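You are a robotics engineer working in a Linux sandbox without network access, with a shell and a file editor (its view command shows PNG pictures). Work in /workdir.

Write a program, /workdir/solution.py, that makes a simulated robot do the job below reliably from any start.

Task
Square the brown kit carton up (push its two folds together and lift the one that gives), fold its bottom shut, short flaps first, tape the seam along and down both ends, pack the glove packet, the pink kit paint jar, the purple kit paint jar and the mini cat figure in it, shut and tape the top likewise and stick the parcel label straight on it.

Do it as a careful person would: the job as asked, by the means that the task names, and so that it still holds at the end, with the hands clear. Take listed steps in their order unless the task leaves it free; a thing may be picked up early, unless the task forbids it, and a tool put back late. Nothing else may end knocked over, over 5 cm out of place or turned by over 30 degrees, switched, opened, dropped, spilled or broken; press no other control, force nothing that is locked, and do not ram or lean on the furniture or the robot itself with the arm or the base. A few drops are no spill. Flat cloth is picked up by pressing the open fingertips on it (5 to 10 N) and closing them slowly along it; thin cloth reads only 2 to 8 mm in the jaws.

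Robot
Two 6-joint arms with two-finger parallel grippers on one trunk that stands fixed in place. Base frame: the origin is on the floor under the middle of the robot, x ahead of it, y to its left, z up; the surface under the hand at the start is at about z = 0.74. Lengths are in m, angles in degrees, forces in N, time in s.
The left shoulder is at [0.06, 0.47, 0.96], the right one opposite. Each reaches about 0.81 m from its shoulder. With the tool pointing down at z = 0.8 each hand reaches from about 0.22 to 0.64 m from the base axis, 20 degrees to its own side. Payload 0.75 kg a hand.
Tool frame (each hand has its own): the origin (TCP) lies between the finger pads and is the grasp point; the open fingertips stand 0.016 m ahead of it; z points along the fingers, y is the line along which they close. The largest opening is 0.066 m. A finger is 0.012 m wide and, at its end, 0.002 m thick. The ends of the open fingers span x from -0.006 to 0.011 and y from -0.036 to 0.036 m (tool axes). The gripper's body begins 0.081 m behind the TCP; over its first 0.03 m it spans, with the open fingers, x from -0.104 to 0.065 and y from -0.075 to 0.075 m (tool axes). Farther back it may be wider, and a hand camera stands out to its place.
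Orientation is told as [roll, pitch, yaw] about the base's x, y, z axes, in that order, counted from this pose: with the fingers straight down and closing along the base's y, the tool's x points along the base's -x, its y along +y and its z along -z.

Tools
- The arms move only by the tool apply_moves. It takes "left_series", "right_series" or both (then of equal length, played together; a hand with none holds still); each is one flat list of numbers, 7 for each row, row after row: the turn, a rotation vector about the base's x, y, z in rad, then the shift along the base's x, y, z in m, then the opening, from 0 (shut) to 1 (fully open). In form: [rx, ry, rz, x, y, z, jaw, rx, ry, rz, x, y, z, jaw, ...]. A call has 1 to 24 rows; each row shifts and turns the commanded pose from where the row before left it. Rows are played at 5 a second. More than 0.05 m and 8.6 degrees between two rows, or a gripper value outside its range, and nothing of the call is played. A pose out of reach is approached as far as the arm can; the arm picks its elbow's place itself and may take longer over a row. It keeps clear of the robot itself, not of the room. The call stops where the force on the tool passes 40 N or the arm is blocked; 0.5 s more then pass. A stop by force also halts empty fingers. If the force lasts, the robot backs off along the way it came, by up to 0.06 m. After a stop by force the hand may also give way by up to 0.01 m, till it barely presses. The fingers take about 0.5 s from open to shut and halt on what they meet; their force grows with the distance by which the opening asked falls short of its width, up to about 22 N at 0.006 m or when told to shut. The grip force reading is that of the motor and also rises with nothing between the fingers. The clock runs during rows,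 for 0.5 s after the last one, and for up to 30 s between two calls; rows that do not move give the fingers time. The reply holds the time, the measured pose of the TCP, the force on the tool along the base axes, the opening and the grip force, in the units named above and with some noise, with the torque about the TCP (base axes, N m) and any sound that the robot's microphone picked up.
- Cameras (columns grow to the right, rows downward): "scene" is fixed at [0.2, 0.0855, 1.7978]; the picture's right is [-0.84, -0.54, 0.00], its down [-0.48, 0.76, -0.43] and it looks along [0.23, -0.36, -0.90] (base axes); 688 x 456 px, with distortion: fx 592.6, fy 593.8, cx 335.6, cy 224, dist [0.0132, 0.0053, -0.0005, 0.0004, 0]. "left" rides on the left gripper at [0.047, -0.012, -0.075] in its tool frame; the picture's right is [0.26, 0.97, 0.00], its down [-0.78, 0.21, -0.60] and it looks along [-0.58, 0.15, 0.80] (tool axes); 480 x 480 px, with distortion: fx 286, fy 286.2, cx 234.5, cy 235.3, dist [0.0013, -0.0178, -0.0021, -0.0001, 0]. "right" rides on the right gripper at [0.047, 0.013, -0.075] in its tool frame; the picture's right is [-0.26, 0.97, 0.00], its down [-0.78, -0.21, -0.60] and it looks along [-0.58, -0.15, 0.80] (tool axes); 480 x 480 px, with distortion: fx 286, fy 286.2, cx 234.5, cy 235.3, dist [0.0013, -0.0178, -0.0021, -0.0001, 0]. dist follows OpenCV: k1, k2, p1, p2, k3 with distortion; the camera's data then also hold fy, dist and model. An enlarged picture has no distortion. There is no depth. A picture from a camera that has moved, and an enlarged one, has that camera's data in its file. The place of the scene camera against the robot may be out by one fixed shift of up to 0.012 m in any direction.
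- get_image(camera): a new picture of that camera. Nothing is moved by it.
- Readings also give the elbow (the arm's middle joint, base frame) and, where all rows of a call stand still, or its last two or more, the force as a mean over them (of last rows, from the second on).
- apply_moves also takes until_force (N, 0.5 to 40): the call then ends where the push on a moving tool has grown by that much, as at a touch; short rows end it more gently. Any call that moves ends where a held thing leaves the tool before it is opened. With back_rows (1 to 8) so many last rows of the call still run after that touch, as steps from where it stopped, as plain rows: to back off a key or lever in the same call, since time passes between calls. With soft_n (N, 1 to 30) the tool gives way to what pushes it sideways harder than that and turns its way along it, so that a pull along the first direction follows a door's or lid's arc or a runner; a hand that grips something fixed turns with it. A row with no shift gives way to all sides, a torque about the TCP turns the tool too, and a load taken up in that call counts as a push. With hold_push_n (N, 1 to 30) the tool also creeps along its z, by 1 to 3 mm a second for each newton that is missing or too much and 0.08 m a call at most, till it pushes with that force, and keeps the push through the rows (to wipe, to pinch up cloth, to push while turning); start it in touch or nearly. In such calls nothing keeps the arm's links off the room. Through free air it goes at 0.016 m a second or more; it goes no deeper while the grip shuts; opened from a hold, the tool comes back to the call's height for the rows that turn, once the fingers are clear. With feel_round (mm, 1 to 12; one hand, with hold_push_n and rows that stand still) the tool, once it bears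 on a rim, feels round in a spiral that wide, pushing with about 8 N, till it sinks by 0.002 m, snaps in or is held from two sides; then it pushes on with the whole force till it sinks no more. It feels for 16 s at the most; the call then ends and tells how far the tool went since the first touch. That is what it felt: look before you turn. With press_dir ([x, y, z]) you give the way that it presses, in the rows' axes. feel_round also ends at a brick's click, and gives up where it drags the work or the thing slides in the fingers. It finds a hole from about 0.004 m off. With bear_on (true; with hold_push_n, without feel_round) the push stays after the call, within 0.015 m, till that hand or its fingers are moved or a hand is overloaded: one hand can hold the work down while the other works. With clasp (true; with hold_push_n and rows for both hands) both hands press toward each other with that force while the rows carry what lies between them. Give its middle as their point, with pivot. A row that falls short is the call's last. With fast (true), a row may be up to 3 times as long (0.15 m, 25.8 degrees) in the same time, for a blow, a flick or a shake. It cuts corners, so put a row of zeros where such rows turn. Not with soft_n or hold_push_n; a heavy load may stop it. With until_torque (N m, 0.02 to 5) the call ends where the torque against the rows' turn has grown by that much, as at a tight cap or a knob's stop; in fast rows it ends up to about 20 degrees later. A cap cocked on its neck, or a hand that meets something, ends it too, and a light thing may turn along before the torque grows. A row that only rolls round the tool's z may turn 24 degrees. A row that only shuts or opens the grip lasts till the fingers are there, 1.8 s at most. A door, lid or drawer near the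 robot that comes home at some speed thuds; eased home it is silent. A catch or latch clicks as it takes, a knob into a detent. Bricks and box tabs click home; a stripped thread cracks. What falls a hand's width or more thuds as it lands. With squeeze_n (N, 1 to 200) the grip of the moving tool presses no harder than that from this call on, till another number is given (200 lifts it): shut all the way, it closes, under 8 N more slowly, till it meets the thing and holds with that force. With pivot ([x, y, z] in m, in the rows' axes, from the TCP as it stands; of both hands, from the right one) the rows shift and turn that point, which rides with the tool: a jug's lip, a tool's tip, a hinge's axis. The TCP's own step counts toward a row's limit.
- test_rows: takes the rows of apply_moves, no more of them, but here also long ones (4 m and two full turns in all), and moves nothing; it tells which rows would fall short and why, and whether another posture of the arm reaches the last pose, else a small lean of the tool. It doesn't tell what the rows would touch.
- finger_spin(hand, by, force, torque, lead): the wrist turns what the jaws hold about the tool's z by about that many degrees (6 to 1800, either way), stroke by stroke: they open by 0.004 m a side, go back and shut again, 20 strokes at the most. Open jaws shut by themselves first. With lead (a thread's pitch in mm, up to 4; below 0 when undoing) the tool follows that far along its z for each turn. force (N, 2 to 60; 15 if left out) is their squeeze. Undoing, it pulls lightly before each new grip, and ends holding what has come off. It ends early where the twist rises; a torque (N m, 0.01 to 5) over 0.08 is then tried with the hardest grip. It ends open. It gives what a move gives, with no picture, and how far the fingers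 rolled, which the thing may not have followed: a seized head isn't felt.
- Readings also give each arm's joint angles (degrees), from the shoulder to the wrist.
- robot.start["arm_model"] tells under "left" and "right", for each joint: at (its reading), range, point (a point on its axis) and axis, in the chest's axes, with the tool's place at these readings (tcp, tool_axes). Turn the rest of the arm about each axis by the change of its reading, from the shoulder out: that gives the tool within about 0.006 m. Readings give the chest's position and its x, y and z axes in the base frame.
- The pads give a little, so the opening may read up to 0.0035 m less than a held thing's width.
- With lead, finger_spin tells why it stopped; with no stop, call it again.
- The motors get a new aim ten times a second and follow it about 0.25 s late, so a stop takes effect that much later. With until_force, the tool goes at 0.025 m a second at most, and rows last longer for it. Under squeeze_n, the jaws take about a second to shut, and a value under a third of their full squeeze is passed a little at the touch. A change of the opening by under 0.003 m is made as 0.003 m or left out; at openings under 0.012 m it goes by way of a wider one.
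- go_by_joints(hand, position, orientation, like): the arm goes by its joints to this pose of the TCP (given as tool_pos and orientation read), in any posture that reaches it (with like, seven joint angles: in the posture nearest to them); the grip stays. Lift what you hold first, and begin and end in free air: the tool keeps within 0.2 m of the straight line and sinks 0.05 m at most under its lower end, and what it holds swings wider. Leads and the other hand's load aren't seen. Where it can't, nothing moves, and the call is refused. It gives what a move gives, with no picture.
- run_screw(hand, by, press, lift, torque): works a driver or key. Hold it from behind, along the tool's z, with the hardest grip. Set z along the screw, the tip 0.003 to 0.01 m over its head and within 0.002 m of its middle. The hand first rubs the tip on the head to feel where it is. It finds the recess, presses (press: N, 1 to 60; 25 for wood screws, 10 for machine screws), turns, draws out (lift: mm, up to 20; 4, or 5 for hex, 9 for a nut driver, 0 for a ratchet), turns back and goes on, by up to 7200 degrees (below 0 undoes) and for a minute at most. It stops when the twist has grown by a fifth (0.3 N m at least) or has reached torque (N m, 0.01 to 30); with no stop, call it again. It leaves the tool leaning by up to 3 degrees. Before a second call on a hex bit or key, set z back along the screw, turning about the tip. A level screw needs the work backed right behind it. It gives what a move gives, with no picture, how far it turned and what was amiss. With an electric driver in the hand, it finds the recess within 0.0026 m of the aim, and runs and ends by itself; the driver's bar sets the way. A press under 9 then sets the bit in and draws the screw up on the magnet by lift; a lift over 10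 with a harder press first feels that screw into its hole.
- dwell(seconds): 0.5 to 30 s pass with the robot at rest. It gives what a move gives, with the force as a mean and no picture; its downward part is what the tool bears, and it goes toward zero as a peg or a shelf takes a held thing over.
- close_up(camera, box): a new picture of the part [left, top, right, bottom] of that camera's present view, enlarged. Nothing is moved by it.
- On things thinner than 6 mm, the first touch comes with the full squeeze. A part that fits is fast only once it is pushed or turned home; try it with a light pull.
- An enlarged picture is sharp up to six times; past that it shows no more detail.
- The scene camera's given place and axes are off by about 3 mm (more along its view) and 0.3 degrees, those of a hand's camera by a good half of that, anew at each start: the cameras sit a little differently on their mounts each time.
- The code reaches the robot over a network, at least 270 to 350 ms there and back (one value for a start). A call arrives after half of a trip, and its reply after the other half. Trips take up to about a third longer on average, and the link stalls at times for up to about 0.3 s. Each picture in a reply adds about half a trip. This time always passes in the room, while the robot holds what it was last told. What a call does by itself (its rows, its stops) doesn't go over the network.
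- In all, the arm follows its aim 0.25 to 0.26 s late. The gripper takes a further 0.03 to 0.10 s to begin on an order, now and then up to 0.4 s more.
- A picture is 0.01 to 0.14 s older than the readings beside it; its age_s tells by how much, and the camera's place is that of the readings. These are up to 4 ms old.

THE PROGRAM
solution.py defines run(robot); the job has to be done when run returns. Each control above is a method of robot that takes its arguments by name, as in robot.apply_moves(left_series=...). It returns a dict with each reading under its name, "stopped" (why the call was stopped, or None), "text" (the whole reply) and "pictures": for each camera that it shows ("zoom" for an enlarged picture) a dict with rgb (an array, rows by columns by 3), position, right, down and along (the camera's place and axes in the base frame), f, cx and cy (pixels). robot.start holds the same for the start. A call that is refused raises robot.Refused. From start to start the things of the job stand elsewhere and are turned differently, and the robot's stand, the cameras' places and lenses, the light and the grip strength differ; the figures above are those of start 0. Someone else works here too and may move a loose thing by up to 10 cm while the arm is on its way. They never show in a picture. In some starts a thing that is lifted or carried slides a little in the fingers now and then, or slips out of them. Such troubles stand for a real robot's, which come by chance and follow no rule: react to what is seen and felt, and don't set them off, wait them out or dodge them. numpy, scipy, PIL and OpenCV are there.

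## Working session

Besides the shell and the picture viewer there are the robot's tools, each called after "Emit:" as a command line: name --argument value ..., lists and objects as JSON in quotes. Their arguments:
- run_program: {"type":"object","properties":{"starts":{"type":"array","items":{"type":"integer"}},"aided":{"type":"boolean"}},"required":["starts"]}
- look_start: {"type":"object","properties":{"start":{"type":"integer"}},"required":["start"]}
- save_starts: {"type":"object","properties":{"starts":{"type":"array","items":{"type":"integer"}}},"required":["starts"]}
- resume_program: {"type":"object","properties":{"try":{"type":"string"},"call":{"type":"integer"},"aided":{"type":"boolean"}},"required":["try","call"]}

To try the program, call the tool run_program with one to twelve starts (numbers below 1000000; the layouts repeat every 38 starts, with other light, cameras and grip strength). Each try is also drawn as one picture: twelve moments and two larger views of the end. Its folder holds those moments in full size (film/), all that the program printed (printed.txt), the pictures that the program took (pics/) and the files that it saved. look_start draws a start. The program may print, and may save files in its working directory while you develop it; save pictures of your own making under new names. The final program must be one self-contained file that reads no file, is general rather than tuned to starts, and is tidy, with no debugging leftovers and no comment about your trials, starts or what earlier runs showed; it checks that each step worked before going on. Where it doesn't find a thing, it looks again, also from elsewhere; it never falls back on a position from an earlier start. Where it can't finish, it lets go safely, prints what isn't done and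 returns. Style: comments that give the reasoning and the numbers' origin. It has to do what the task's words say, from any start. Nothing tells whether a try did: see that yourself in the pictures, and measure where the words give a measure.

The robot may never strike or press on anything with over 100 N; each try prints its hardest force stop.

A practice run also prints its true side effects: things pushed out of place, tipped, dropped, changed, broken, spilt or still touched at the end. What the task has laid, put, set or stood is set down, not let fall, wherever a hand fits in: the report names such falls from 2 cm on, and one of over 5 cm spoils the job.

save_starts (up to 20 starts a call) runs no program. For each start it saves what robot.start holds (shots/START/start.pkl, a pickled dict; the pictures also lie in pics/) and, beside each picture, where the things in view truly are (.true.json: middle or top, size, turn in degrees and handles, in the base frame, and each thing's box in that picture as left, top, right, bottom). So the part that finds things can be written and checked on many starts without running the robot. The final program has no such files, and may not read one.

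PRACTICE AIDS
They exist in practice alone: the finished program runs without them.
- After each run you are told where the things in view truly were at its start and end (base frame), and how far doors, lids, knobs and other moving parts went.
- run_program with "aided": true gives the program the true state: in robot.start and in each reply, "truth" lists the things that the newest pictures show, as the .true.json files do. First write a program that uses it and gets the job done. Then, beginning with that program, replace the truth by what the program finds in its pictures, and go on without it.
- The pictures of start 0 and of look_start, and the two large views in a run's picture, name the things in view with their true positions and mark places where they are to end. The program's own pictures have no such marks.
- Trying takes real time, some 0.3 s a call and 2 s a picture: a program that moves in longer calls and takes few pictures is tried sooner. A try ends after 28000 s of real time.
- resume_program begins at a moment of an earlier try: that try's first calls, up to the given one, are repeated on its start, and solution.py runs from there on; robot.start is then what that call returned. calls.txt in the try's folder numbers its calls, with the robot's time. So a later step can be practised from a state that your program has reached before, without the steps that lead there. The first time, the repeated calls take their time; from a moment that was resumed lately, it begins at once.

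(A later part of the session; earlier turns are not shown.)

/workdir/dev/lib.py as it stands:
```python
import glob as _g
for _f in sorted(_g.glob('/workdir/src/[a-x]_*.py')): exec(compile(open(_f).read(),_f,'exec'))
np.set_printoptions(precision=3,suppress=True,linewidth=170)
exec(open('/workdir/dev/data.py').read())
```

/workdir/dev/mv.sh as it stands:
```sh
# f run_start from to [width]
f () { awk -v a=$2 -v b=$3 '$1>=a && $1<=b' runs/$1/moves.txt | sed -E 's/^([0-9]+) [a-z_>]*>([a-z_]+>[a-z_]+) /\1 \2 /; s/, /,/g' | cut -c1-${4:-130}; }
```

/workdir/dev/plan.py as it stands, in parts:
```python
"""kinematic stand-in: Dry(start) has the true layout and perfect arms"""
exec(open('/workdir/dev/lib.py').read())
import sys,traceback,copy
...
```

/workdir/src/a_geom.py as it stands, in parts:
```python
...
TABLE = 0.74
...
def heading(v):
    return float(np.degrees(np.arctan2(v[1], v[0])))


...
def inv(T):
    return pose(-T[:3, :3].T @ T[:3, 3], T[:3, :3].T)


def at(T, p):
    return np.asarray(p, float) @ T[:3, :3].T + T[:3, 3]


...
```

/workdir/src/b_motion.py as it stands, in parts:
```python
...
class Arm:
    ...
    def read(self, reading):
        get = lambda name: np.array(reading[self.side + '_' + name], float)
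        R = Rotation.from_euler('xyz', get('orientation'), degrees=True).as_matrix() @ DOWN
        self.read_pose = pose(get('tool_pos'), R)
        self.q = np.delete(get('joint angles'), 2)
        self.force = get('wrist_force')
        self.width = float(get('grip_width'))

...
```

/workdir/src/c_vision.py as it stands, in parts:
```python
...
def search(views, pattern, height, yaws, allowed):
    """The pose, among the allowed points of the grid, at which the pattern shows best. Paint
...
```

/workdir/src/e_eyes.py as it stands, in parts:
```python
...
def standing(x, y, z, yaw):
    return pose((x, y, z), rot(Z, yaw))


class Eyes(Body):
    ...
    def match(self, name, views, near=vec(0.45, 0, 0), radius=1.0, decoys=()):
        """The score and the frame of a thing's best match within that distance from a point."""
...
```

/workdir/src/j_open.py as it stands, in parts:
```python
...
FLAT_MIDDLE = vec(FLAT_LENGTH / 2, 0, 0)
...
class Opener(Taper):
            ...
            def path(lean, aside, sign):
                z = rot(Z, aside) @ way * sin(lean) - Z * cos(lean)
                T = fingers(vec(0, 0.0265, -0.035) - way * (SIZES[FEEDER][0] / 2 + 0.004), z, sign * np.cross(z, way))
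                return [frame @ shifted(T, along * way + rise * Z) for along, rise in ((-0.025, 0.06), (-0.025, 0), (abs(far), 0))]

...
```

```bash
cd /workdir; cat > /tmp/p.py <<'E'
exec(open('/workdir/dev/lib.py').read())
rows=[]
for d in sorted(glob.glob('runs/1[01]*')):
    if not os.path.exists(d+'/moves.txt'): continue
    L=[l for l in open(d+'/moves.txt') if 'bring_flat>slide ' in l or 'pull>slide ' in l]
    for k in range(0,len(L)-3,4):
        g=[re.search(r'L(\[.*?\])w.*\[(-?\d+), (-?\d+), \d+\] h(-?[\d.]+)',l) for l in L[k:k+4]]
        if not all(g): continue
        if max(abs(np.subtract(eval(g[0][1]),eval(g[2][1]))))>2: continue
        A,B=[standing(int(x[2])/1e3,int(x[3])/1e3,TABLE,float(x[4])) for x in (g[0],g[3])]
        m=at(inv(A)@B,FLAT_MIDDLE)-FLAT_MIDDLE; rows.append((m[0],m[1],heading((inv(A)@B)[:3,0]),d[5:]))
for r in sorted(set((round(a*1e3),round(b*1e3),round(c,1),d[-7:]) for a,b,c,d in rows),key=lambda r:np.arctan2(r[1],r[0])): print(r,end=' ')
E
python3 /tmp/p.py; grep square_up runs/116_start27/log.txt runs/116_start17/log.txt | cut -d: -f2
```

```text
(-82, -3, -0.1, 'start29') (-32, -2, 0.7, 'start23') (-114, -17, 0.6, 'start15') (-83, -14, -2.9, '_start1') (-47, -9, -0.8, '_start4') (-82, -17, -3.5, '_start1') (-59, -14, 2.4, 'start14') (-80, -20, 5.2, '_start1') (-22, -9, 0.5, 'start27') (-16, -8, -0.9, 'start27') (-74, -37, 2.1, '_start9') (-67, -34, -2.2, '_start9') (-37, -19, -1.1, 'start27') (-28, -15, 0.9, '_start1') (-109, -60, 0.2, 'start30') (-47, -26, 0.4, 'start17') (-65, -39, -2.9, '_start3') (-51, -36, 0.2, 'start27') (-40, -29, 0.5, 'start27') (-29, -23, -1.1, 'start22') (-48, -45, 0.1, 'start23') (-4, -4, -0.1, '_start2') (-6, -6, -0.0, '_start3') (-11, -12, -0.3, 'start27') (-45, -60, -0.4, 'start27') (-15, -23, -1.1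, 'start29') (-42, -71, -0.6, 'start27') (-2, -8, -0.0, '_start8') (-14, -57, -0.1, 'start23') (-11, -60, -0.2, 'start23') (191, -95, -0.1, '_start9') (87, -43, 12.0, '_start4') (50, 30, -0.7, 'start23') (19, 25, 1.1, 'start23') (22, 36, 0.1, 'start12') (39, 65, 0.9, 'start17') (27, 48, 1.5, 'start16') (37, 66, 1.7, 'start27') (38, 70, 1.7, 'start27') (17, 55, -0.8, '_start7') (16, 55, -1.4, 'start15') (15, 57, 5.8, 'start19') (14, 57, -0.2, '_start0') (15, 66, -0.0, '_start8') (13, 60, -0.5, '_start7') (22, 104, 10.0, 'start17') (7, 35, 2.4, 'start35') (10, 55, 4.9, '_start0') (10, 59, 0.2, 'start30') (8, 54, 5.6, 'start23') (8, 58, 0.3, '_start0') (9, 78, 5.7, 'start27') (6, 57, 5.3, 'start23') (5, 56, 4.5, 'start23') (7, 82, 6.2, '_start3') (1, 29, 0.6, 'start28') (2, 83, 8.9, 'start27') (1, 87, 0.0, 'start14') (0, 1, 0.0, '_start2') (-6, 107, -0.3, 'start33') (-3, 31, 0.8, 'start29') (-8, 54, 4.1, '_start2') (-10, 53, 5.0, '_start2') (-11, 51, 4.6, '_start2') (-15, 36, 1.3, 'start10') (-14, 32, -0.3, '_start7') (-16, 34, 1.0, 'start10') (-10, 18, -0.6, 'start29') (-31, 36, 1.7, 'start29') (-37, 35, -1.7, 'start17') (-86, 80, -4.5, '_start9') (-45, 38, -1.5, 'start13') (-79, 59, -3.6, 'start26') (-63, 43, 0.5, '_start0') (-62, 42, -1.7, '_start0') (-83, 44, 1.0, 'start16') (-57, 25, -1.0, 'start33') (-101, 23, 4.3, '_start8') (-44, 6, -7.8, 'start23') (-89, 7, 6.4, '_start7') (-94, 3, 0.4, '_start7') (-28, 0, -0.1, 'start12') 89 square_up [411,-121] h-89.2 a2.0 moved[28,-39],0
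102 square_up [380,-81] h-88.7 a2.0
115 square_up [419,-89] h-108.8 a2.0
128 square_up [469,-111] h-99.9 a2.0 moved[-50,6],9
140 square_up [442,-55] h-99.7 a2.0
155 square_up [468,-64] h-108.7 a2.0
164 square_up [515,-121] h-107.0 a2.0
195 square_up [518,-123] h-107.0 a2.0
207 square_up [464,-63] h-107.5 a2.0
222 square_up [471,-64] h-109.1 a2.0
231 square_up [516,-119] h-107.4 a2.0
283 square_up [525,-111] h-108.0 a89.9 ERR[6,19],0.4 a~83 moved[10,7],-1
118 square_up [413,-43] h-80.2 tilt2 a2.0 moved[9,3],-2
133 square_up [425,-46] h-108.4 a2.0
144 square_up [486,-92] h-98.5 a2.0 moved[-41,10],11
157 square_up [467,-41] h-98.2 a2.0
172 square_up [478,-43] h-108.6 a2.0 moved[1,10],0
184 square_up [525,-100] h-107.7 a2.0
235 square_up [542,-104] h-110.4 a89.8
```

```bash
cd /workdir; cat src/i_tape.py; grep -hE " tape  |RETRY" runs/116_*/log.txt | cut -c1-150 | sed 's/, /,/g'
```

```text
# ---------------------------------------------------------------- taping
# The gun's frame lies in the middle of its roll: x points to its head, and z is up as it lies
# on the table. Its measures are from close-ups. The fingers lean by 45 degrees, so that a
# longer part of their pads bears on the handle and the gun doesn't droop. The hand's camera is
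# toward the roll: that way the wrist can turn the gun from one end of the carton to the other.

ROLLER, ROLLER_RADIUS, HANDLE = vec(0.105, -0.06, 0), 0.012, 0.022
GUN_HOLD = tool((-0.083, -0.0245, -0.01), X - Z, -Y)
RING = np.array([[cos(a), sin(a), 0] for a in range(0, 360, 12)])
GUN_POINTS = np.vstack([ring + z * Z for z in (-0.029, 0, 0.029) for ring in (0.054 * RING, ROLLER + 0.012 * RING[::3])]
                       + [np.linspace((-0.06, y, z), (-0.187, y, z), 10) for y in (-0.035, -0.012) for z in (-0.015, 0.015)]
                       + [np.linspace((0.04, -0.01, z), (0.094, -0.033, z), 5) for z in (-0.029, 0.029)])
# The faces that the tape runs over: where the roller's axle is at the end's upper edge or the
# seam's middle, the way along the face, and its outward normal.
END = -(LENGTH / 2 + BOARD + ROLLER_RADIUS) * X, Z, -X
SEAM = (BOARD + ROLLER_RADIUS) * Z, X, Z
# The loose tape between the roll and the roller, 48 mm wide, and the table on either side of it.
LOOSE_TAPE = [('orange', weight, np.vstack([np.linspace((0.07, -0.003, z), (0.11, -0.048, z), 15) for z in np.r_[zs, -zs]]))
              for weight, zs in ((1, np.arange(0.001, 0.024, 0.002)), (-1, np.arange(0.025, 0.04, 0.002)))]
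UPRIGHT_GUN = 80  # at this slope the fingers are right over the roller


class Taper(Packer):
    gun_home = None  # where the gun has to go back to, while it is away from there

    def take_gun(self):
        if GUN not in self.places:  # it has slipped out of the fingers
            self.places[GUN] = self.gun_lost
            self.find_again(GUN)
        for _ in range(4):
            self.travel('right', shifted(self.places[GUN] @ GUN_HOLD, 0.07 * Z), self.around([GUN]), 0.05)
            self.settle('right')
            if self.check_place('right', GUN) is None:
                continue
            T = self.places[GUN] @ GUN_HOLD
            self.move({'right': shifted(T, 0.05 * Z)})
            self.settle('right')
            if self.descend('right', T):
                self.grip('right', 0.028, rest=1)
                self.grip('right', 0, rest=3, squeeze_n=200)
                if self.shift('right', 0.08 * Z) and abs(self.right.width - HANDLE) < 0.004:
                    place, self.hold = self.places.pop(GUN), turned(GUN_HOLD, Y, -3)
                    self.gun_home = place if self.gun_home is None else self.gun_home
                    self.right.load = at(inv(GUN_HOLD), GUN_POINTS)
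                    return
                self.move({'right': T}, speed=0.05)
            self.grip('right', 0.05, rest=2)
            self.move({'right': shifted(T, 0.08 * Z)})
        raise Trouble('the tape gun cannot be picked up')

    def sight_gun(self):
        """The gun droops in the jaws by 1 to 6 degrees as it is lifted, and each degree takes its
        roller 3 mm aside. Held at the far end, it mostly shows that to the scene camera."""
        view = self.look_down(at(self.right.tcp @ inv(self.hold), ROLLER), 0.12)
        holds = [turned(GUN_HOLD, Y, droop) for droop in np.arange(-20, 10, 0.25)]
        scores = [likeness([view], LOOSE_TAPE, self.right.tcp @ inv(hold))[0] for hold in holds]
        if max(scores) > 0.5:
            self.hold = holds[np.argmax(scores)]
            self.right.load = at(inv(self.hold), GUN_POINTS)
        return max(scores)

    def check_gun(self):
        if self.right.width < 0.015:
            self.right.load = np.zeros((0, 3))
            place = self.right.tcp @ inv(self.hold)
            self.gun_lost = standing(*place[:2, 3], self.gun_home[2, 3], heading(place[:3, 0]))
            raise Trouble('the tape gun has slipped out of the fingers')

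    def return_gun(self):
        T = self.gun_home @ self.hold
        self.travel('right', shifted(T, 0.07 * Z), self.around())
        self.check_gun()
        self.settle('right')
        self.move({'right': shifted(T, -0.002 * Z)}, speed=0.04)
        self.grip('right', 0.05, rest=2)
        self.right.load = np.zeros((0, 3))
        self.places[GUN], self.gun_home = self.gun_home, None
        self.shift('right', 0.07 * Z)

    def move_gun(self, place):
        self.gun_home = place
        self.insist(lambda: (self.take_gun(), self.return_gun()), lambda: self.gun_home is None, 'the tape gun cannot be moved')

    def withdraw(self):
        if len(self.right.load) and self.gun_home is not None:
            self.move({'right': shifted(self.right.tcp, 0.06 * Z)}, speed=0.06)
            self.let_go('left')
            self.go_home('left')
            self.return_gun()
        super().withdraw()

    def hold_seam(self):
        """Presses both long flaps shut near their near end, with one finger on each."""
        box, axes = self.box, self.box.frame[:3, :3]

        def tips(angle):
            return box.on_flap('left', angle, 0.058, -0.06), box.on_flap('right', angle, 0.058, 0.06)

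        def place(lean, sign, angle, rise=0.0):
            return fingers(np.mean(tips(angle), 0) + rise * Z, -axes @ (Z + X * tan(lean)), sign * axes @ Y)

        way = self.best('left', lambda *way: [place(*way, 50, 0.03), place(*way, 90)],
                        product((30, 40, 46), (1, -1)), self.around(SIDES), 0.05)
        self.travel('left', place(*way, 50, 0.03), self.around(), 0.064)
        self.settle('left')
        for angle, rise in ((53, 0), (65, 0), (78, 0), (90, 0), (90, -0.015)):
            self.move({'left': place(*way, angle, rise)}, speed=0.05, jaws={'left': norm(np.subtract(*tips(angle))) - 0.002})
        box.flaps.update(left=90, right=90)

    def gun_on(self, face, along, slope, off=0.0):
        """The tool's pose with the roller that far along a face and off it; slope is the angle by
        which the handle rises from the direction of the near end."""
        origin, way, out = face
        handle = X * cos(slope) + Z * sin(slope)
        R = np.column_stack([-handle, np.cross(handle, Y), Y])
        return self.box.frame @ pose(origin + way * along + out * off - R @ ROLLER, R) @ self.hold

    def roll(self, face, along, slope, off):
        """Goes there, makes up for the lag along the face and gives the sounds that were heard."""
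        T = self.gun_on(face, along, slope, off)
        self.move({'right': shifted(T, self.extra)}, speed=0.06)
        self.check_gun()
        self.short = at(T @ inv(self.hold), ROLLER) - at(self.right.tcp @ inv(self.hold), ROLLER)
        out = self.box.frame[:3, :3] @ face[2]
        self.extra = self.extra + 0.6 * (self.short - out * (out @ self.short) * (off < 0.01))
        self.extra *= min(1, 0.015 / max(norm(self.extra), 1e-9))
        sounds, self.heard = self.heard, []
        return sounds

    def tape_up(self, slope):
        """Tapes up the end, which takes three rips, and round its edge. The gun yields downward
        under the push, by about as much as it is pressed, so the stroke may have to go on high."""
        for press in (0.018, 0.023, 0.028):
            rips = 0
            self.roll(END, -0.052, slope, 0.015)
            for along in np.arange(-0.052, press + 0.01, 0.007):
                for sound in self.roll(END, along, slope, -press):
                    rips = rips + 1 if sound == 'rip' else 0
                if rips >= 3:
                    self.roll(END, along + 0.02, slope, -press)
                    self.roll(END, along + 0.048, slope, -0.008)
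                    return
            self.roll(END, 0.045, slope, 0.02)
        raise Trouble('the tape does not stick to the end of the carton')

    def tape_seam(self, start, end):
        """Rolls along with the hand held 10 mm off its aim, which is 5 to 15 N. Where the tape snaps
        or stays silent, it goes back and presses harder; such a patch has a snap of its own."""
        for patch, bearing in enumerate((0.01, 0.012, 0.014)):
            good, press = start, bearing - 0.002
            for along in np.r_[start, np.linspace(start, end, int((end - start) / 0.009) + 2)]:
                sounds = self.roll(SEAM, along, UPRIGHT_GUN, -press)
                press = np.clip(press + 0.7 * (bearing + self.short[2]), bearing - 0.005, bearing + 0.006)
                if along > good + 0.04 or 'snap' in sounds and not (patch and along < start + 0.01):
                    break
                good = along if sounds else good
            else:
                return
            start = max(good - 0.035, -0.108)
            self.shift('right', 0.028 * Z)
            self.roll(SEAM, start, UPRIGHT_GUN, 0.012)
        raise Trouble('the tape does not stick to the seam')

    def tape(self):
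        """Lays one strip up the far end and along the seam. Its way is checked by ear: it rips once
        for each 2 cm that stick, and snaps where it starts anew after a gap."""
        def room(slope):
            path = [self.gun_on(END, along, slope) for along in (0.02, -0.055)]
            return self.rate('right', [path], self.things(), self.right.width, [self.homes['left']], 0.012)[0]

        # The flatter the gun points at the wall, the less the push turns it in the jaws.
        slope, self.extra = max((142, 135, 128, 121), key=room), np.zeros(3)
        self.travel('right', self.gun_on(END, -0.052, slope, 0.025), self.around())
        self.check_gun()
        self.settle('right')
        self.sight_gun()
        self.hold_seam()
        self.heard = []
        self.tape_up(slope)
        self.roll(SEAM, -0.1, 110, 0.025)
        self.roll(SEAM, -0.099, UPRIGHT_GUN, 0.012)
        self.tape_seam(-0.099, -0.01)
        # The tape and the roller now hold the flaps, and the left hand can give up the seam.
        self.back_off('left', by=0.05)
        self.go_home('left')
        self.tape_seam(-0.01, 0.1)
        self.shift('right', 0.045 * Z)  # the blade cuts the tape as the gun leaves

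    def seam_taped(self):
        """On the tape the board looks lighter or redder than beside it, by 0.15 or more in all; a
        seam that has sprung open looks darker by as much."""
        def band(*ys):
            points = [[(x, sign * y, BOARD) for x in np.linspace(-0.1, 0.08, 90)] for y in ys for sign in (1, -1)]
            colours, seen = self.overview.look_up(self.overview.colours, at(self.box.frame, np.array(points)))
            return (colours @ (1, 2, 0)).reshape(4, 9, 10).mean((0, 2)), seen.reshape(4, 9, 10).min((0, 2)) > 0.5

        (on, seen), (beside, seen_too) = band(0.013, 0.017), band(0.032, 0.036)
        steps = (on - beside)[seen & seen_too]
        if (steps < -0.08).sum() > len(steps) / 2:
            self.box.flaps.update(left=53, right=53)
        return (steps < 0.03).sum() <= 1
396 tape  F -31,-24,-3,17 S -81,-63,-46,-28,-10,15,32,49,66,83 | lat,rot [-5,-1] [8,3]
504 tape  F -24,-10,4,24 S -90,-72,-54,-37,-19,7,24,41,58,75 | lat,rot [-3,-1] [6,6]
893 tape  F -52 snap-38,-38,-31,-10,10 S -72,-63,-46,-28,-10,15,32,49,66,83,100 | lat,rot [-4,-1] [4,2]
999 tape  F -52 snap-38,-38,-24,-3 S -99,-81,-72,-54,-28,-19,7,24,41,58,75,100 | lat,rot [-3,-1] [4,3]
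421 tape  F -38,-24,-3,17 S -81,-63,-46,-28,-10,7,24,49,66,83,100 | lat,rot [3,-1] [11,2]
572 tape  F -31,-17,4 S -99,-90,-72,-54,-37,-19,-2,32,41,83 S snap-29 S | lat,rot [3,-1] [14,5]
572 RETRY Trying again,as the tape does not stick to the seam. step>tape>tape>tape_seam
660 tape  F -31,-17,-3,17 S -90,-72,-54,-37,-19,-2 S snap-107 | lat,rot [4,-1] [13,5]
660 RETRY Trying again,as the tape does not stick to the seam. step>tape>tape>tape_seam
752 tape  F -38,-24,-3,17 S -90,-72,-54,-37,-19,-2,15 S snap-90 | lat,rot [4,-1] [14,3]
752 RETRY Trying again,as the tape does not stick to the seam. step>tape>tape>tape_seam
828 tape  F -31,-24,-3,17 S -90,-72,-54,-37,-19,-2,15,41,58,75,92 | lat,rot [1,-1] [9,4]
430 tape  F -38,-24,-3 S -99,-81,-63,-46,-28,-10,15,32,49,66,92 | lat,rot [-3,-1] [12,2]
547 tape  F -38,-24,-10,10 S -90,-72,-54,-37,-19,7,15,41,58,75 | lat,rot [-6,-1] [8,3]
934 tape  F -52 snap-38,-38,-24,-3 S -99,-81,-63,-46,-19,-10,15,32,49,66,83,100 | lat,rot [-3,-1] [8,4]
1115 tape  F -52,-10 F snap-52,-52 snap-52,-52 snap-45,-45,-31,-10 S -99 S -90,-55,-28 S -45 S -80 S | lat,rot [-5,0] [4,3]
1115 RETRY Trying again,as the tape does not stick to the seam. step>tape>tape>tape_seam
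1194 tape  F -52 snap-31,-31,-17,-3 S -99,-81,-72,-54,-37,-19,7,24,41,58,75,92 | lat,rot [-4,-1] [9,5]
333 tape  F -31,-17,4 S -99,-81,-63,-46,-28,-10,7,32,49,66,83,100 | lat,rot [-3,-1] [12,5]
454 tape  F -17,18 F snap-52,-17 F snap-52 F | lat,rot [6,8] [22,9]
454 RETRY Trying again,as the tape does not stick to the end of the carton. step>tape>tape>tape_up
538 tape  F -24,-10,11 S -99,-90,-72,-54,-37,-19,-2,24,41,58,75,92 | lat,rot [0,-1] [7,7]
825 RETRY Trying again,as the tape gun has slipped out of the fingers. step>tape>tape>check_gun
913 tape  F -52 snap-24,-24,-3,18 S -81,-63,-46,-28,-10,15,32,49,66,83,100 | lat,rot [0,-1] [10,4]
1054 tape  F -52,-45 snap-17,-17,4,18 S -81,-72,-46,-28,-10,7,24,41,58,75,92 | lat,rot [2,-1] [11,6]
346 tape  F -38,-24,-3,17 S -81,-63,-46,-28,-10,15,32,49,66,83,100 | lat,rot [-3,-1] [6,4]
456 tape  F -31,-17,4,24 S -90,-72,-54,-37,-19,7,24,41,58,75,92 | lat,rot [-4,0] [9,5]
824 tape  F -52 snap-38,-38,-24,-3 S -99,-72,-63,-46,-28,-10,15,32,49,66,83,100 | lat,rot [-8,0] [6,4]
943 tape  F -52 snap-31,-31,-24,-3,17 S -90,-72,-54,-37,-19,7,15,41,58,75,92 | lat,rot [-4,0] [9,5]
188 RETRY Trying again,as the left hand cannot reach [ 0.36 -0.2   0.75]. step>pin_ledge>pin_ledge>trace>trace>move>move
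480 tape  F -31,-17,4,24 S -81,-63,-46,-28,-10,15,32,49,66,83,100 | lat,rot [-4,-1] [4,4]
588 tape  F -31,-17,4,24 S -90,-72,-54,-37,-19,-2,15,41,58,75,92 | lat,rot [0,0] [8,6]
951 tape  F -52 snap-38,-38,-31,-10 S -99,-81,-63,-46,-28,-10,7,24,41,66,83,100 | lat,rot [-1,-1] [9,3]
1062 tape  F -52 snap-31,-31,-24,-3 S -99,-90,-72,-54,-37,-19,7,24,41,58,75,92 | lat,rot [0,-1] [8,4]
423 tape  F -38,-24,-3,17 S -81,-63,-46,-28,-10,15,32,49,66,83,100 | lat,rot [-4,-1] [9,2]
530 tape  F -31,-17,4,24 S -90,-72,-54,-37,-19,7,24,41,58,75,92 | lat,rot [-3,0] [11,5]
858 tape  F -52 snap-38,-38,-31,-10,10 S -81,-63,-46,-28,-10,15,32,49,66,83,100 | lat,rot [-2,-1] [4,3]
962 tape  F -52 snap-31,-31,-24,-3 S -99,-90,-72,-54,-37,-19,7,24,41,58,75,92 | lat,rot [-2,-1] [8,4]
442 tape  F -38,-24,-3,17 S -81,-63,-46,-28,-10,15,32,49,66,83,100 | lat,rot [6,-1] [10,3]
548 tape  F -31,-17,4,24 S -81,-72,-54,-37,-19,7,24,41,58,75,100 | lat,rot [1,-1] [12,5]
550 RETRY Trying again,as the tape gun has slipped out of the fingers. step>return_gun>check_gun
607 RETRY Trying again,as the tape gun cannot be picked up. step>take_gun
967 tape  F -52,-38 snap-31,-31,-17,4 S -99,-81,-63,-46,-28,-10,15,32,49,66,83,100 | lat,rot [-1,0] [8,5]
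1075 tape  F -52 snap-31,-31,-24,-3,17 S -81,-72,-54,-37,-19,7,24,41,58,75,92 | lat,rot [0,-1] [11,4]
442 tape  F -31,-24,-3 S -99,-81,-63,-46,-28,-10,15,32,49,66,83,100 | lat,rot [1,-1] [13,4]
564 tape  F -17,-3,18 S -99,-63,-46,-28,-10,7,24,41,58,83,100 | lat,rot [0,0] [10,8]
910 tape  F -52 snap-38,-38,-24,-3,17 S -81,-63,-46,-28,-10,15,32,49,66,83,100 | lat,rot [5,-1] [12,4]
1033 tape  F -52,-38 snap-31,-31,-17,4,24 S -81,-72,-46,-37,-10,7,24,41,58,75,100 | lat,rot [3,0] [13,6]
343 tape  F -31,-24,-3,17 S -81,-63,-46,-28,-10,7,24,41,66,83 | lat,rot [-3,-1] [10,3]
464 tape  F -24,-10,11,31 S -90,-72,-54,-37,-19,-2,15,32,58,75 | lat,rot [-5,-1] [9,6]
```

```bash
cd /workdir; g() { awk -v a=$2 -v b=$3 '$1>=a && $1<=b' runs/$1/rolls.txt | sed 's/, /,/g; s/in hand//' | cut -c1-110; }; g 116_start17 541 572; echo; g 116_start17 645 660; . dev/mv.sh; f 116_start17 545 552
```

```text
541 S -10 -9  [-5,8,-1]  [1,1,-1] [2,0,0] box [-4,0,0]
542 S -2 -10 ['rip'] [2,14,-2]  [-1,0,-1] [3,0,3] box [-4,0,0]
543 S 7 -10  [11,14,-2]  [-1,0,-1] [3,0,2] box [-4,0,0]
544 S 15 -10  [20,14,-2]  [-1,0,-1] [2,0,1] box [-4,0,0]
545 S 24 -10  [26,13,-2]  [0,0,0] [3,1,1] box [-4,0,0]
546 S 32 -11 ['rip'] [35,13,-2]  [0,0,0] [3,1,1] box [-4,0,0]
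547 S 41 -10 ['rip'] [45,12,-2]  [-1,0,0] [2,1,2] box [-4,0,0]
548 S 49 -11  [53,14,-2]  [-1,0,0] [3,1,3] box [-4,0,0]
549 S 58 -10  [62,13,-2]  [-1,1,-1] [2,0,1] box [-4,0,0]
550 S 66 -10  [70,13,-2]  [2,0,-1] [2,1,1] box [-4,0,0]
551 S 75 -11  [80,14,-2]  [-1,1,0] [2,1,2] box [-4,0,0]
552 S 83 -11 ['rip'] [86,14,-2]  [-2,1,0] [2,1,2] box [-4,0,0]
554 S 6 12  [11,16,10]  [1,0,0] [3,3,0] box [-4,0,0]
555 S 6 -10  [10,14,-2]  [-2,-1,0] [2,1,7] box [-4,-1,0]
556 S 6 -12  [9,15,-1]  [-1,-1,-1] [2,0,6] box [-4,0,0]
557 S 14 -12  [15,18,-2]  [-1,-1,0] [2,0,6] box [-4,0,0]
558 S 23 -13  [26,17,-2]  [-1,-1,0] [3,1,6] box [-4,0,0]
559 S 31 -13  [37,17,-2]  [0,-1,0] [2,0,5] box [-4,0,0]
560 S 40 -13  [44,16,-2]  [0,-1,-1] [1,0,5] box [-4,0,0]
561 S 49 -13  [53,17,-2]  [0,-1,-1] [2,0,5] box [-4,0,0]
563 S -29 12 ['snap'] [-22,25,13]  [-1,-1,0] [2,1,8] box [-4,0,0]
564 S -29 -12  [-24,17,-1]  [0,-3,-1] [1,0,13] box [-4,0,0]
565 S -29 -14  [-24,22,-1]  [1,-4,-1] [1,-1,13] box [-4,0,0]
566 S -21 -15  [-20,23,-1]  [-1,-3,0] [0,1,14] box [-4,0,0]
567 S -12 -16  [-11,23,-1]  [2,-4,0] [1,1,13] box [-4,0,0]
568 S -3 -15  [0,24,-1]  [1,-4,0] [0,1,13] box [-4,0,0]
569 S 5 -15  [8,24,-1]  [0,-3,0] [1,1,13] box [-4,0,0]
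570 S 14 -15  [18,23,-1]  [1,-4,-1] [0,0,13] box [-4,0,0]
572 S -64 12  [-53,32,13]  [0,-4,-1] [0,-1,14] box [-4,0,0]

645 S -28 -14  [-28,13,-2]  [0,0,-1] [1,0,3] box [-4,0,0]
646 S -19 -14  [-15,12,-2]  [1,0,-1] [1,-1,2] box [-4,0,0]
647 S -11 -14  [-7,13,-2]  [1,0,-1] [1,-1,2] box [-4,0,0]
648 S -2 -13  [3,18,-2]  [-2,-1,-1] [1,-1,6] box [-4,0,0]
649 S 6 -14  [9,18,-2]  [-1,-1,-1] [2,0,6] box [-4,0,0]
651 S -72 12  [-62,20,13]  [1,0,-1] [1,1,2] box [-4,0,0]
652 S -72 -12  [-66,14,-1]  [-1,-2,-1] [0,1,8] box [-4,0,0]
653 S -72 -15  [-67,19,-1]  [-2,-2,-1] [0,0,10] box [-4,0,0]
654 S -63 -16  [-64,20,-1]  [0,-3,-1] [0,1,11] box [-4,0,0]
655 S -54 -16  [-51,20,-1]  [0,-2,-1] [0,0,9] box [-4,0,0]
656 S -46 -16  [-43,20,-1]  [1,-2,-1] [0,1,9] box [-4,0,0]
657 S -37 -16  [-34,20,-1]  [0,-2,0] [0,1,9] box [-4,0,0]
658 S -29 -16  [-24,20,-1]  [1,-2,0] [0,0,9] box [-4,0,0]
660 S -107 12 ['snap'] [-97,27,13]  [0,-2,0] [1,1,9] box [-4,0,0]
545 tape_seam>roll L[-1,0,-2]w32.6 R[2,-5,8]w21.8 [365,-125,917] h120.5 sk2.3 n100? f90 l90 r90
546 tape_seam>roll L[-1,0,-2]w32.6 R[2,-5,9]w21.8 [365,-125,917] h120.5 sk2.3 n100? f90 l90 r90
547 tape_seam>roll L[-1,1,-2]w32.6 R[2,-5,9]w21.8 [365,-125,917] h120.5 sk2.3 n100? f90 l90 r90
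548 tape_seam>roll L[-1,1,-2]w32.6 R[2,-5,9]w21.8 [365,-125,917] h120.5 sk2.3 n100? f90 l90 r90
549 tape_seam>roll L[-1,1,-2]w32.6 R[2,-5,9]w21.8 [365,-125,917] h120.5 sk2.3 n100? f90 l90 r90
550 tape_seam>roll L[-1,1,-2]w32.6 R[2,-4,8]w21.8 [365,-125,917] h120.5 sk2.3 n100? f90 l90 r90
551 tape_seam>roll L[-1,1,-2]w32.6 R[1,-4,9]w21.8 [365,-125,917] h120.5 sk2.3 n100? f90 l90 r90
552 tape_seam>roll L[-1,1,-2]w32.6 R[1,-4,9]w21.8 [365,-125,917] h120.5 sk2.3 n100? f90 l90 r90
```

```bash
cd /workdir; g() { awk -v a=$2 -v b=$3 '$1>=a && $1<=b' runs/$1/rolls.txt | sed 's/, /,/g; s/in hand//' | cut -c1-110; }; grep -A3 -B4 "^1115 tape" runs/116_start19/log.txt | cut -c1-140; g 116_start19 1040 1115 | awk 'NR%2==1'; grep -B6 -A3 "^454 tape" runs/116_start22/log.txt | cut -c1-140;  g 116_start22 400 454 | awk 'NR%3==1'
```

```text
1000 !!  row 3 (right ): the held thing left the tool seal>tape_end>insist>take_gun>shift
1002 !!  row 8 (right ) at 40 N  seal>tape_end>insist>take_gun
1009 check tape ok [-22, 26, 32]
1021 sight 0.70 droop 1.3 true 3.6
1115 tape  F -52,-10 F snap-52,-52 snap-52,-52 snap-45,-45,-31,-10 S -99 S -90,-55,-28 S -45 S -80 S | lat,rot [-5, 0] [4, 3]
1115 RETRY Trying again, as the tape does not stick to the seam. step>tape>tape>tape_seam
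1129 tape_end [359,-114] h120.1 sk-2.6 n90 f92 l90 r90
1143 sight 0.80 droop 1.7 true 3.3
1040 F 18 -18  [23,-3,-7]  [0,3,1] [-12,4,-7] box [-2,0,-2]
1042 F 45 20  [51,-3,32]  [0,3,1] [-11,6,-7] box [-2,0,-2]
1044 F -52 -23 ['snap','rip','snap','rip'] [-50,-5,0]  [0,3,1] [-12,5,-7] box [-2,1,-2]
1046 F -38 -23  [-40,-1,0]  [-1,3,3] [-10,12,-5] box [-2,1,-2]
1048 F -24 -23  [-26,-2,0]  [-1,3,3] [-9,12,-5] box [-2,1,-2]
1050 F -10 -23 ['rip'] [-12,-2,0]  [-1,3,3] [-9,13,-5] box [-2,1,-2]
1052 F 38 -8  [38,-6,7]  [0,4,3] [-10,12,-9] box [-2,1,-2]
1054 S -99 12  [-91,4,21]  [0,3,0] [-10,3,-6] box [-2,1,-2]
1056 S -99 -16 ['rip'] [-98,-2,-3]  [0,3,0] [-10,4,-5] box [-2,1,-2]
1058 S -81 -16  [-80,-2,-3]  [0,3,0] [-10,2,-5] box [-2,1,-2]
1060 S -63 -16  [-63,-2,-3]  [1,3,0] [-10,4,-6] box [-2,1,-2]
1063 S -108 12  [-109,-5,22]  [2,3,1] [-10,5,-7] box [-2,0,-2]
1065 S -108 -18  [-109,-2,-3]  [0,3,0] [-10,3,-4] box [-2,0,-2]
1067 S -90 -18  [-91,-3,-3]  [1,3,0] [-9,3,-6] box [-2,0,-2]
1069 S -72 -18  [-71,-3,-3]  [0,3,0] [-10,3,-6] box [-2,0,-2]
1072 S -108 12  [-103,-5,24]  [1,3,0] [-11,2,-6] box [-2,0,-2]
1074 S -108 -20  [-106,0,-3]  [-1,2,-1] [-11,0,0] box [-2,0,-2]
1076 S -90 -20 ['rip'] [-85,4,-3]  [-2,2,0] [-10,4,-2] box [-2,0,-2]
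1078 S -72 -20  [-71,2,-3]  [-2,2,0] [-10,3,-2] box [-2,0,-2]
1080 S -55 -20 ['rip'] [-53,1,-3]  [0,2,0] [-11,2,-2] box [-2,0,-2]
1082 S -37 -20  [-33,1,-3]  [-1,2,0] [-10,3,-2] box [-2,0,-2]
1084 S -19 -20  [-16,1,-3]  [1,2,0] [-10,2,-3] box [-2,0,-2]
1089 S -10 -8  [-10,4,6]  [-1,2,0] [-11,3,-2] box [-1,0,-2]
1091 S -2 -16  [-3,1,-2]  [1,2,0] [-11,4,-4] box [-1,0,-2]
1093 S 15 -16  [15,0,-2]  [2,2,0] [-11,3,-5] box [-1,0,-2]
1095 S 32 -16  [35,-1,-3]  [1,2,-1] [-10,1,-5] box [-1,0,-2]
1098 S -45 -10  [-44,0,3]  [1,2,0] [-10,3,-3] box [-1,0,-2]
1100 S -36 -18  [-34,2,-3]  [1,2,0] [-10,2,-3] box [-1,0,-2]
1102 S -19 -18  [-20,0,-3]  [1,2,0] [-11,2,-4] box [-1,0,-2]
1104 S -2 -18  [-3,1,-3]  [2,2,0] [-10,3,-4] box [-1,0,-2]
1107 S -80 -12  [-82,0,1]  [2,2,0] [-11,4,-5] box [-1,0,-2]
1109 S -71 -20  [-67,1,-3]  [0,2,0] [-10,1,-2] box [-1,0,-2]
1111 S -54 -20  [-53,0,-3]  [3,1,0] [-10,1,-2] box [-1,0,-2]
1113 S -37 -20  [-35,2,-3]  [3,2,-1] [-10,0,-4] box [-1,0,-2]
333 tape  F -31,-17,4 S -99,-81,-63,-46,-28,-10,7,32,49,66,83,100 | lat,rot [-3, -1] [12, 5]
342 tape_end [354,-118] h124.7 sk2.6 n95 f95 l90 r90 n~101
358 place_box [354,-121] h-151.0 sk2.6 n95 f95 l90 r90 n~101 moved[-6,-6],4
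370 place_box [316,-120] h160.5 sk2.6 n95 f94 l90 r90 n~101 moved[-44,-5],35
385 place_box [364,-111] h128.0 sk2.6 n95 f94 l90? r90 n~101 moved[4,4],3
401 sight 0.78 droop 2.8 true 3.5
454 tape  F -17,18 F snap-52,-17 F snap-52 F | lat,rot [6, 8] [22, 9]
454 RETRY Trying again, as the tape does not stick to the end of the carton. step>tape>tape>tape_up
456 !!  ["left  out of reach: row 1 (row 1: the arm can't take that pose from this posture; short by 0.0 m and 3.0 degrees)"] seal>tape_end>
471 tape_end [366,-112] h128.0 sk2.6 n95 f94 l90? r90 n~101
411 F -52 15  [-57,-1,7]  [-1,3,0] [5,1,-9] box [-3,1,0]
414 F -38 -18  [-65,2,0]  [-3,2,7] [10,26,-5] box [-3,1,0]
417 F -17 -18 ['rip'] [-44,6,0]  [-5,2,8] [10,28,-2] box [-3,1,0]
420 F 4 -18  [-23,4,-1]  [-5,2,7] [10,27,-3] box [-3,1,0]
423 F 25 -18  [-1,6,0]  [-5,2,8] [9,28,-2] box [-3,1,0]
426 F -52 -23  [-85,3,0]  [-6,2,8] [11,30,-2] box [-3,1,0]
429 F -31 -23  [-63,12,0]  [-9,1,8] [10,32,4] box [-3,1,0]
432 F -10 -23  [-42,13,1]  [-9,0,9] [10,34,6] box [-3,1,0]
435 F 11 -23  [-22,15,1]  [-10,-1,9] [10,36,7] box [-3,1,0]
438 F 32 -23  [-2,14,1]  [-9,-1,10] [10,37,8] box [-3,1,0]
441 F -52 -28 ['snap'] [-90,22,1]  [-10,-3,9] [10,36,16] box [-3,1,0]
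444 F -31 -28  [-67,29,2]  [-11,-5,10] [9,40,21] box [-2,2,0]
447 F -10 -28  [-47,32,2]  [-12,-6,10] [8,41,25] box [-2,2,0]
450 F 11 -28  [-25,32,1]  [-11,-6,10] [8,40,25] box [-2,2,0]
453 F 32 -28  [-4,36,2]  [-12,-7,10] [7,41,29] box [-2,2,0]
```

```bash
cd /workdir; cat > /tmp/r.py <<'E'
import re,glob,numpy as np
A=[];B=[];F=[]
for d in sorted(glob.glob('runs/11[36]_*/rolls.txt')):
    cur=None; P=[]
    for l in open(d):
        m=re.match(r'(\d+) ([FS]) (-?\d+) (-?\d+) (\[.*?\] )? ?\[(-?\d+), (-?\d+), (-?\d+)\]',l)
        if not m: continue
        n,k,al,off=int(m[1]),m[2],int(m[3]),int(m[4]); y=int(m[7])
        if k=='F' and off==15 and al==-52 and (cur is None or n-cur['n']>3): cur=dict(F=[],a=[],b=[],free=y,n=n); P.append(cur)
        cur['n']=n
        if off<0: cur['F' if k=='F' else 'a' if al<-10 else 'b'].append(y)
    print(d[5:16],*[f"|{p['free']:3d} F{np.median(p['F']):3.0f} {np.median(p['a']):3.0f} {np.median(p['b'] or [0]):3.0f}" for p in P if p['a']])
    for p in P:
        if p['a'] and p['b']: F.append((p['free'],np.median(p['F']),np.median(p['a']),np.median(p['b'])))
print(np.mean(F,0),np.std(F,0))
E
python3 /tmp/r.py
```

```text
113_start1/ |  2 F  2   2   3 | -4 F -4  -2  -2 | -7 F -7  -6  -6 |-18 F-16 -11 -12
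113_start10 |  1 F -2   3   4 |  1 F -3  -1  -2
113_start16 |  0 F -2   4   8 | -3 F -2   4   4 | -2 F -2   1   2 |  1 F  2  -1   2
113_start28 | -1 F -2   7   9 | -3 F -3   5   4 |  2 F  1   4   4 |  4 F  5  -1  -0
113_start29 |  2 F  1   9  10 |  3 F  3   8  10
113_start34 |  3 F  1   7  11 |  3 F -4   0   2 |  6 F  4   2   1 |  4 F  4   2   2
113_start5/ | -2 F  2   5   6 |  1 F  3  11  11 |  3 F -0  -1   0 |  3 F  6   5   4
116_start10 |  1 F -3   5   8 |  0 F  0   2   4 | -1 F -2  -2  -2 | -3 F -0   3   1
116_start17 |  5 F  4   8   9 |  4 F  3  10  14 |  2 F  4  13  12 |  3 F  4  12  15 |  1 F  2   5   6
116_start19 | -2 F -2   8  11 | -4 F -4   1   4 |  0 F -2   1   6 |  0 F -3   0   1 |  2 F  0   5   8
116_start22 | -1 F -3   6  10 | -1 F  1   2   3 |  1 F  1   6   9 |  0 F  4   3   8
116_start26 |  0 F -2   1   5 | -1 F -2   1   6 |  1 F  6  -3  -2 | -2 F  6  -3   0
116_start27 | -1 F  0   3   3 |  1 F  1   5   6 |  0 F  2   6   8 | -1 F  4   5   5
116_start3/ | -2 F -4   4   5 | -1 F  1   6   8 |  1 F -1   3   4 |  3 F  8   4   4
116_start30 |  8 F  7   8   8 |  0 F  5   4   4 |  1 F  1   6   6 |  3 F  8   3   2
116_start33 |  5 F  4   8  13 | -2 F  0   8   8 | 10 F 10   9   9 |  1 F  9   6   4
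116_start36 | -2 F  1   4   6 | -2 F -2   7   7
[0.40625   0.828125  3.734375  5.0234375] [3.67303838 4.14221668 4.19911519 4.69909374]
```

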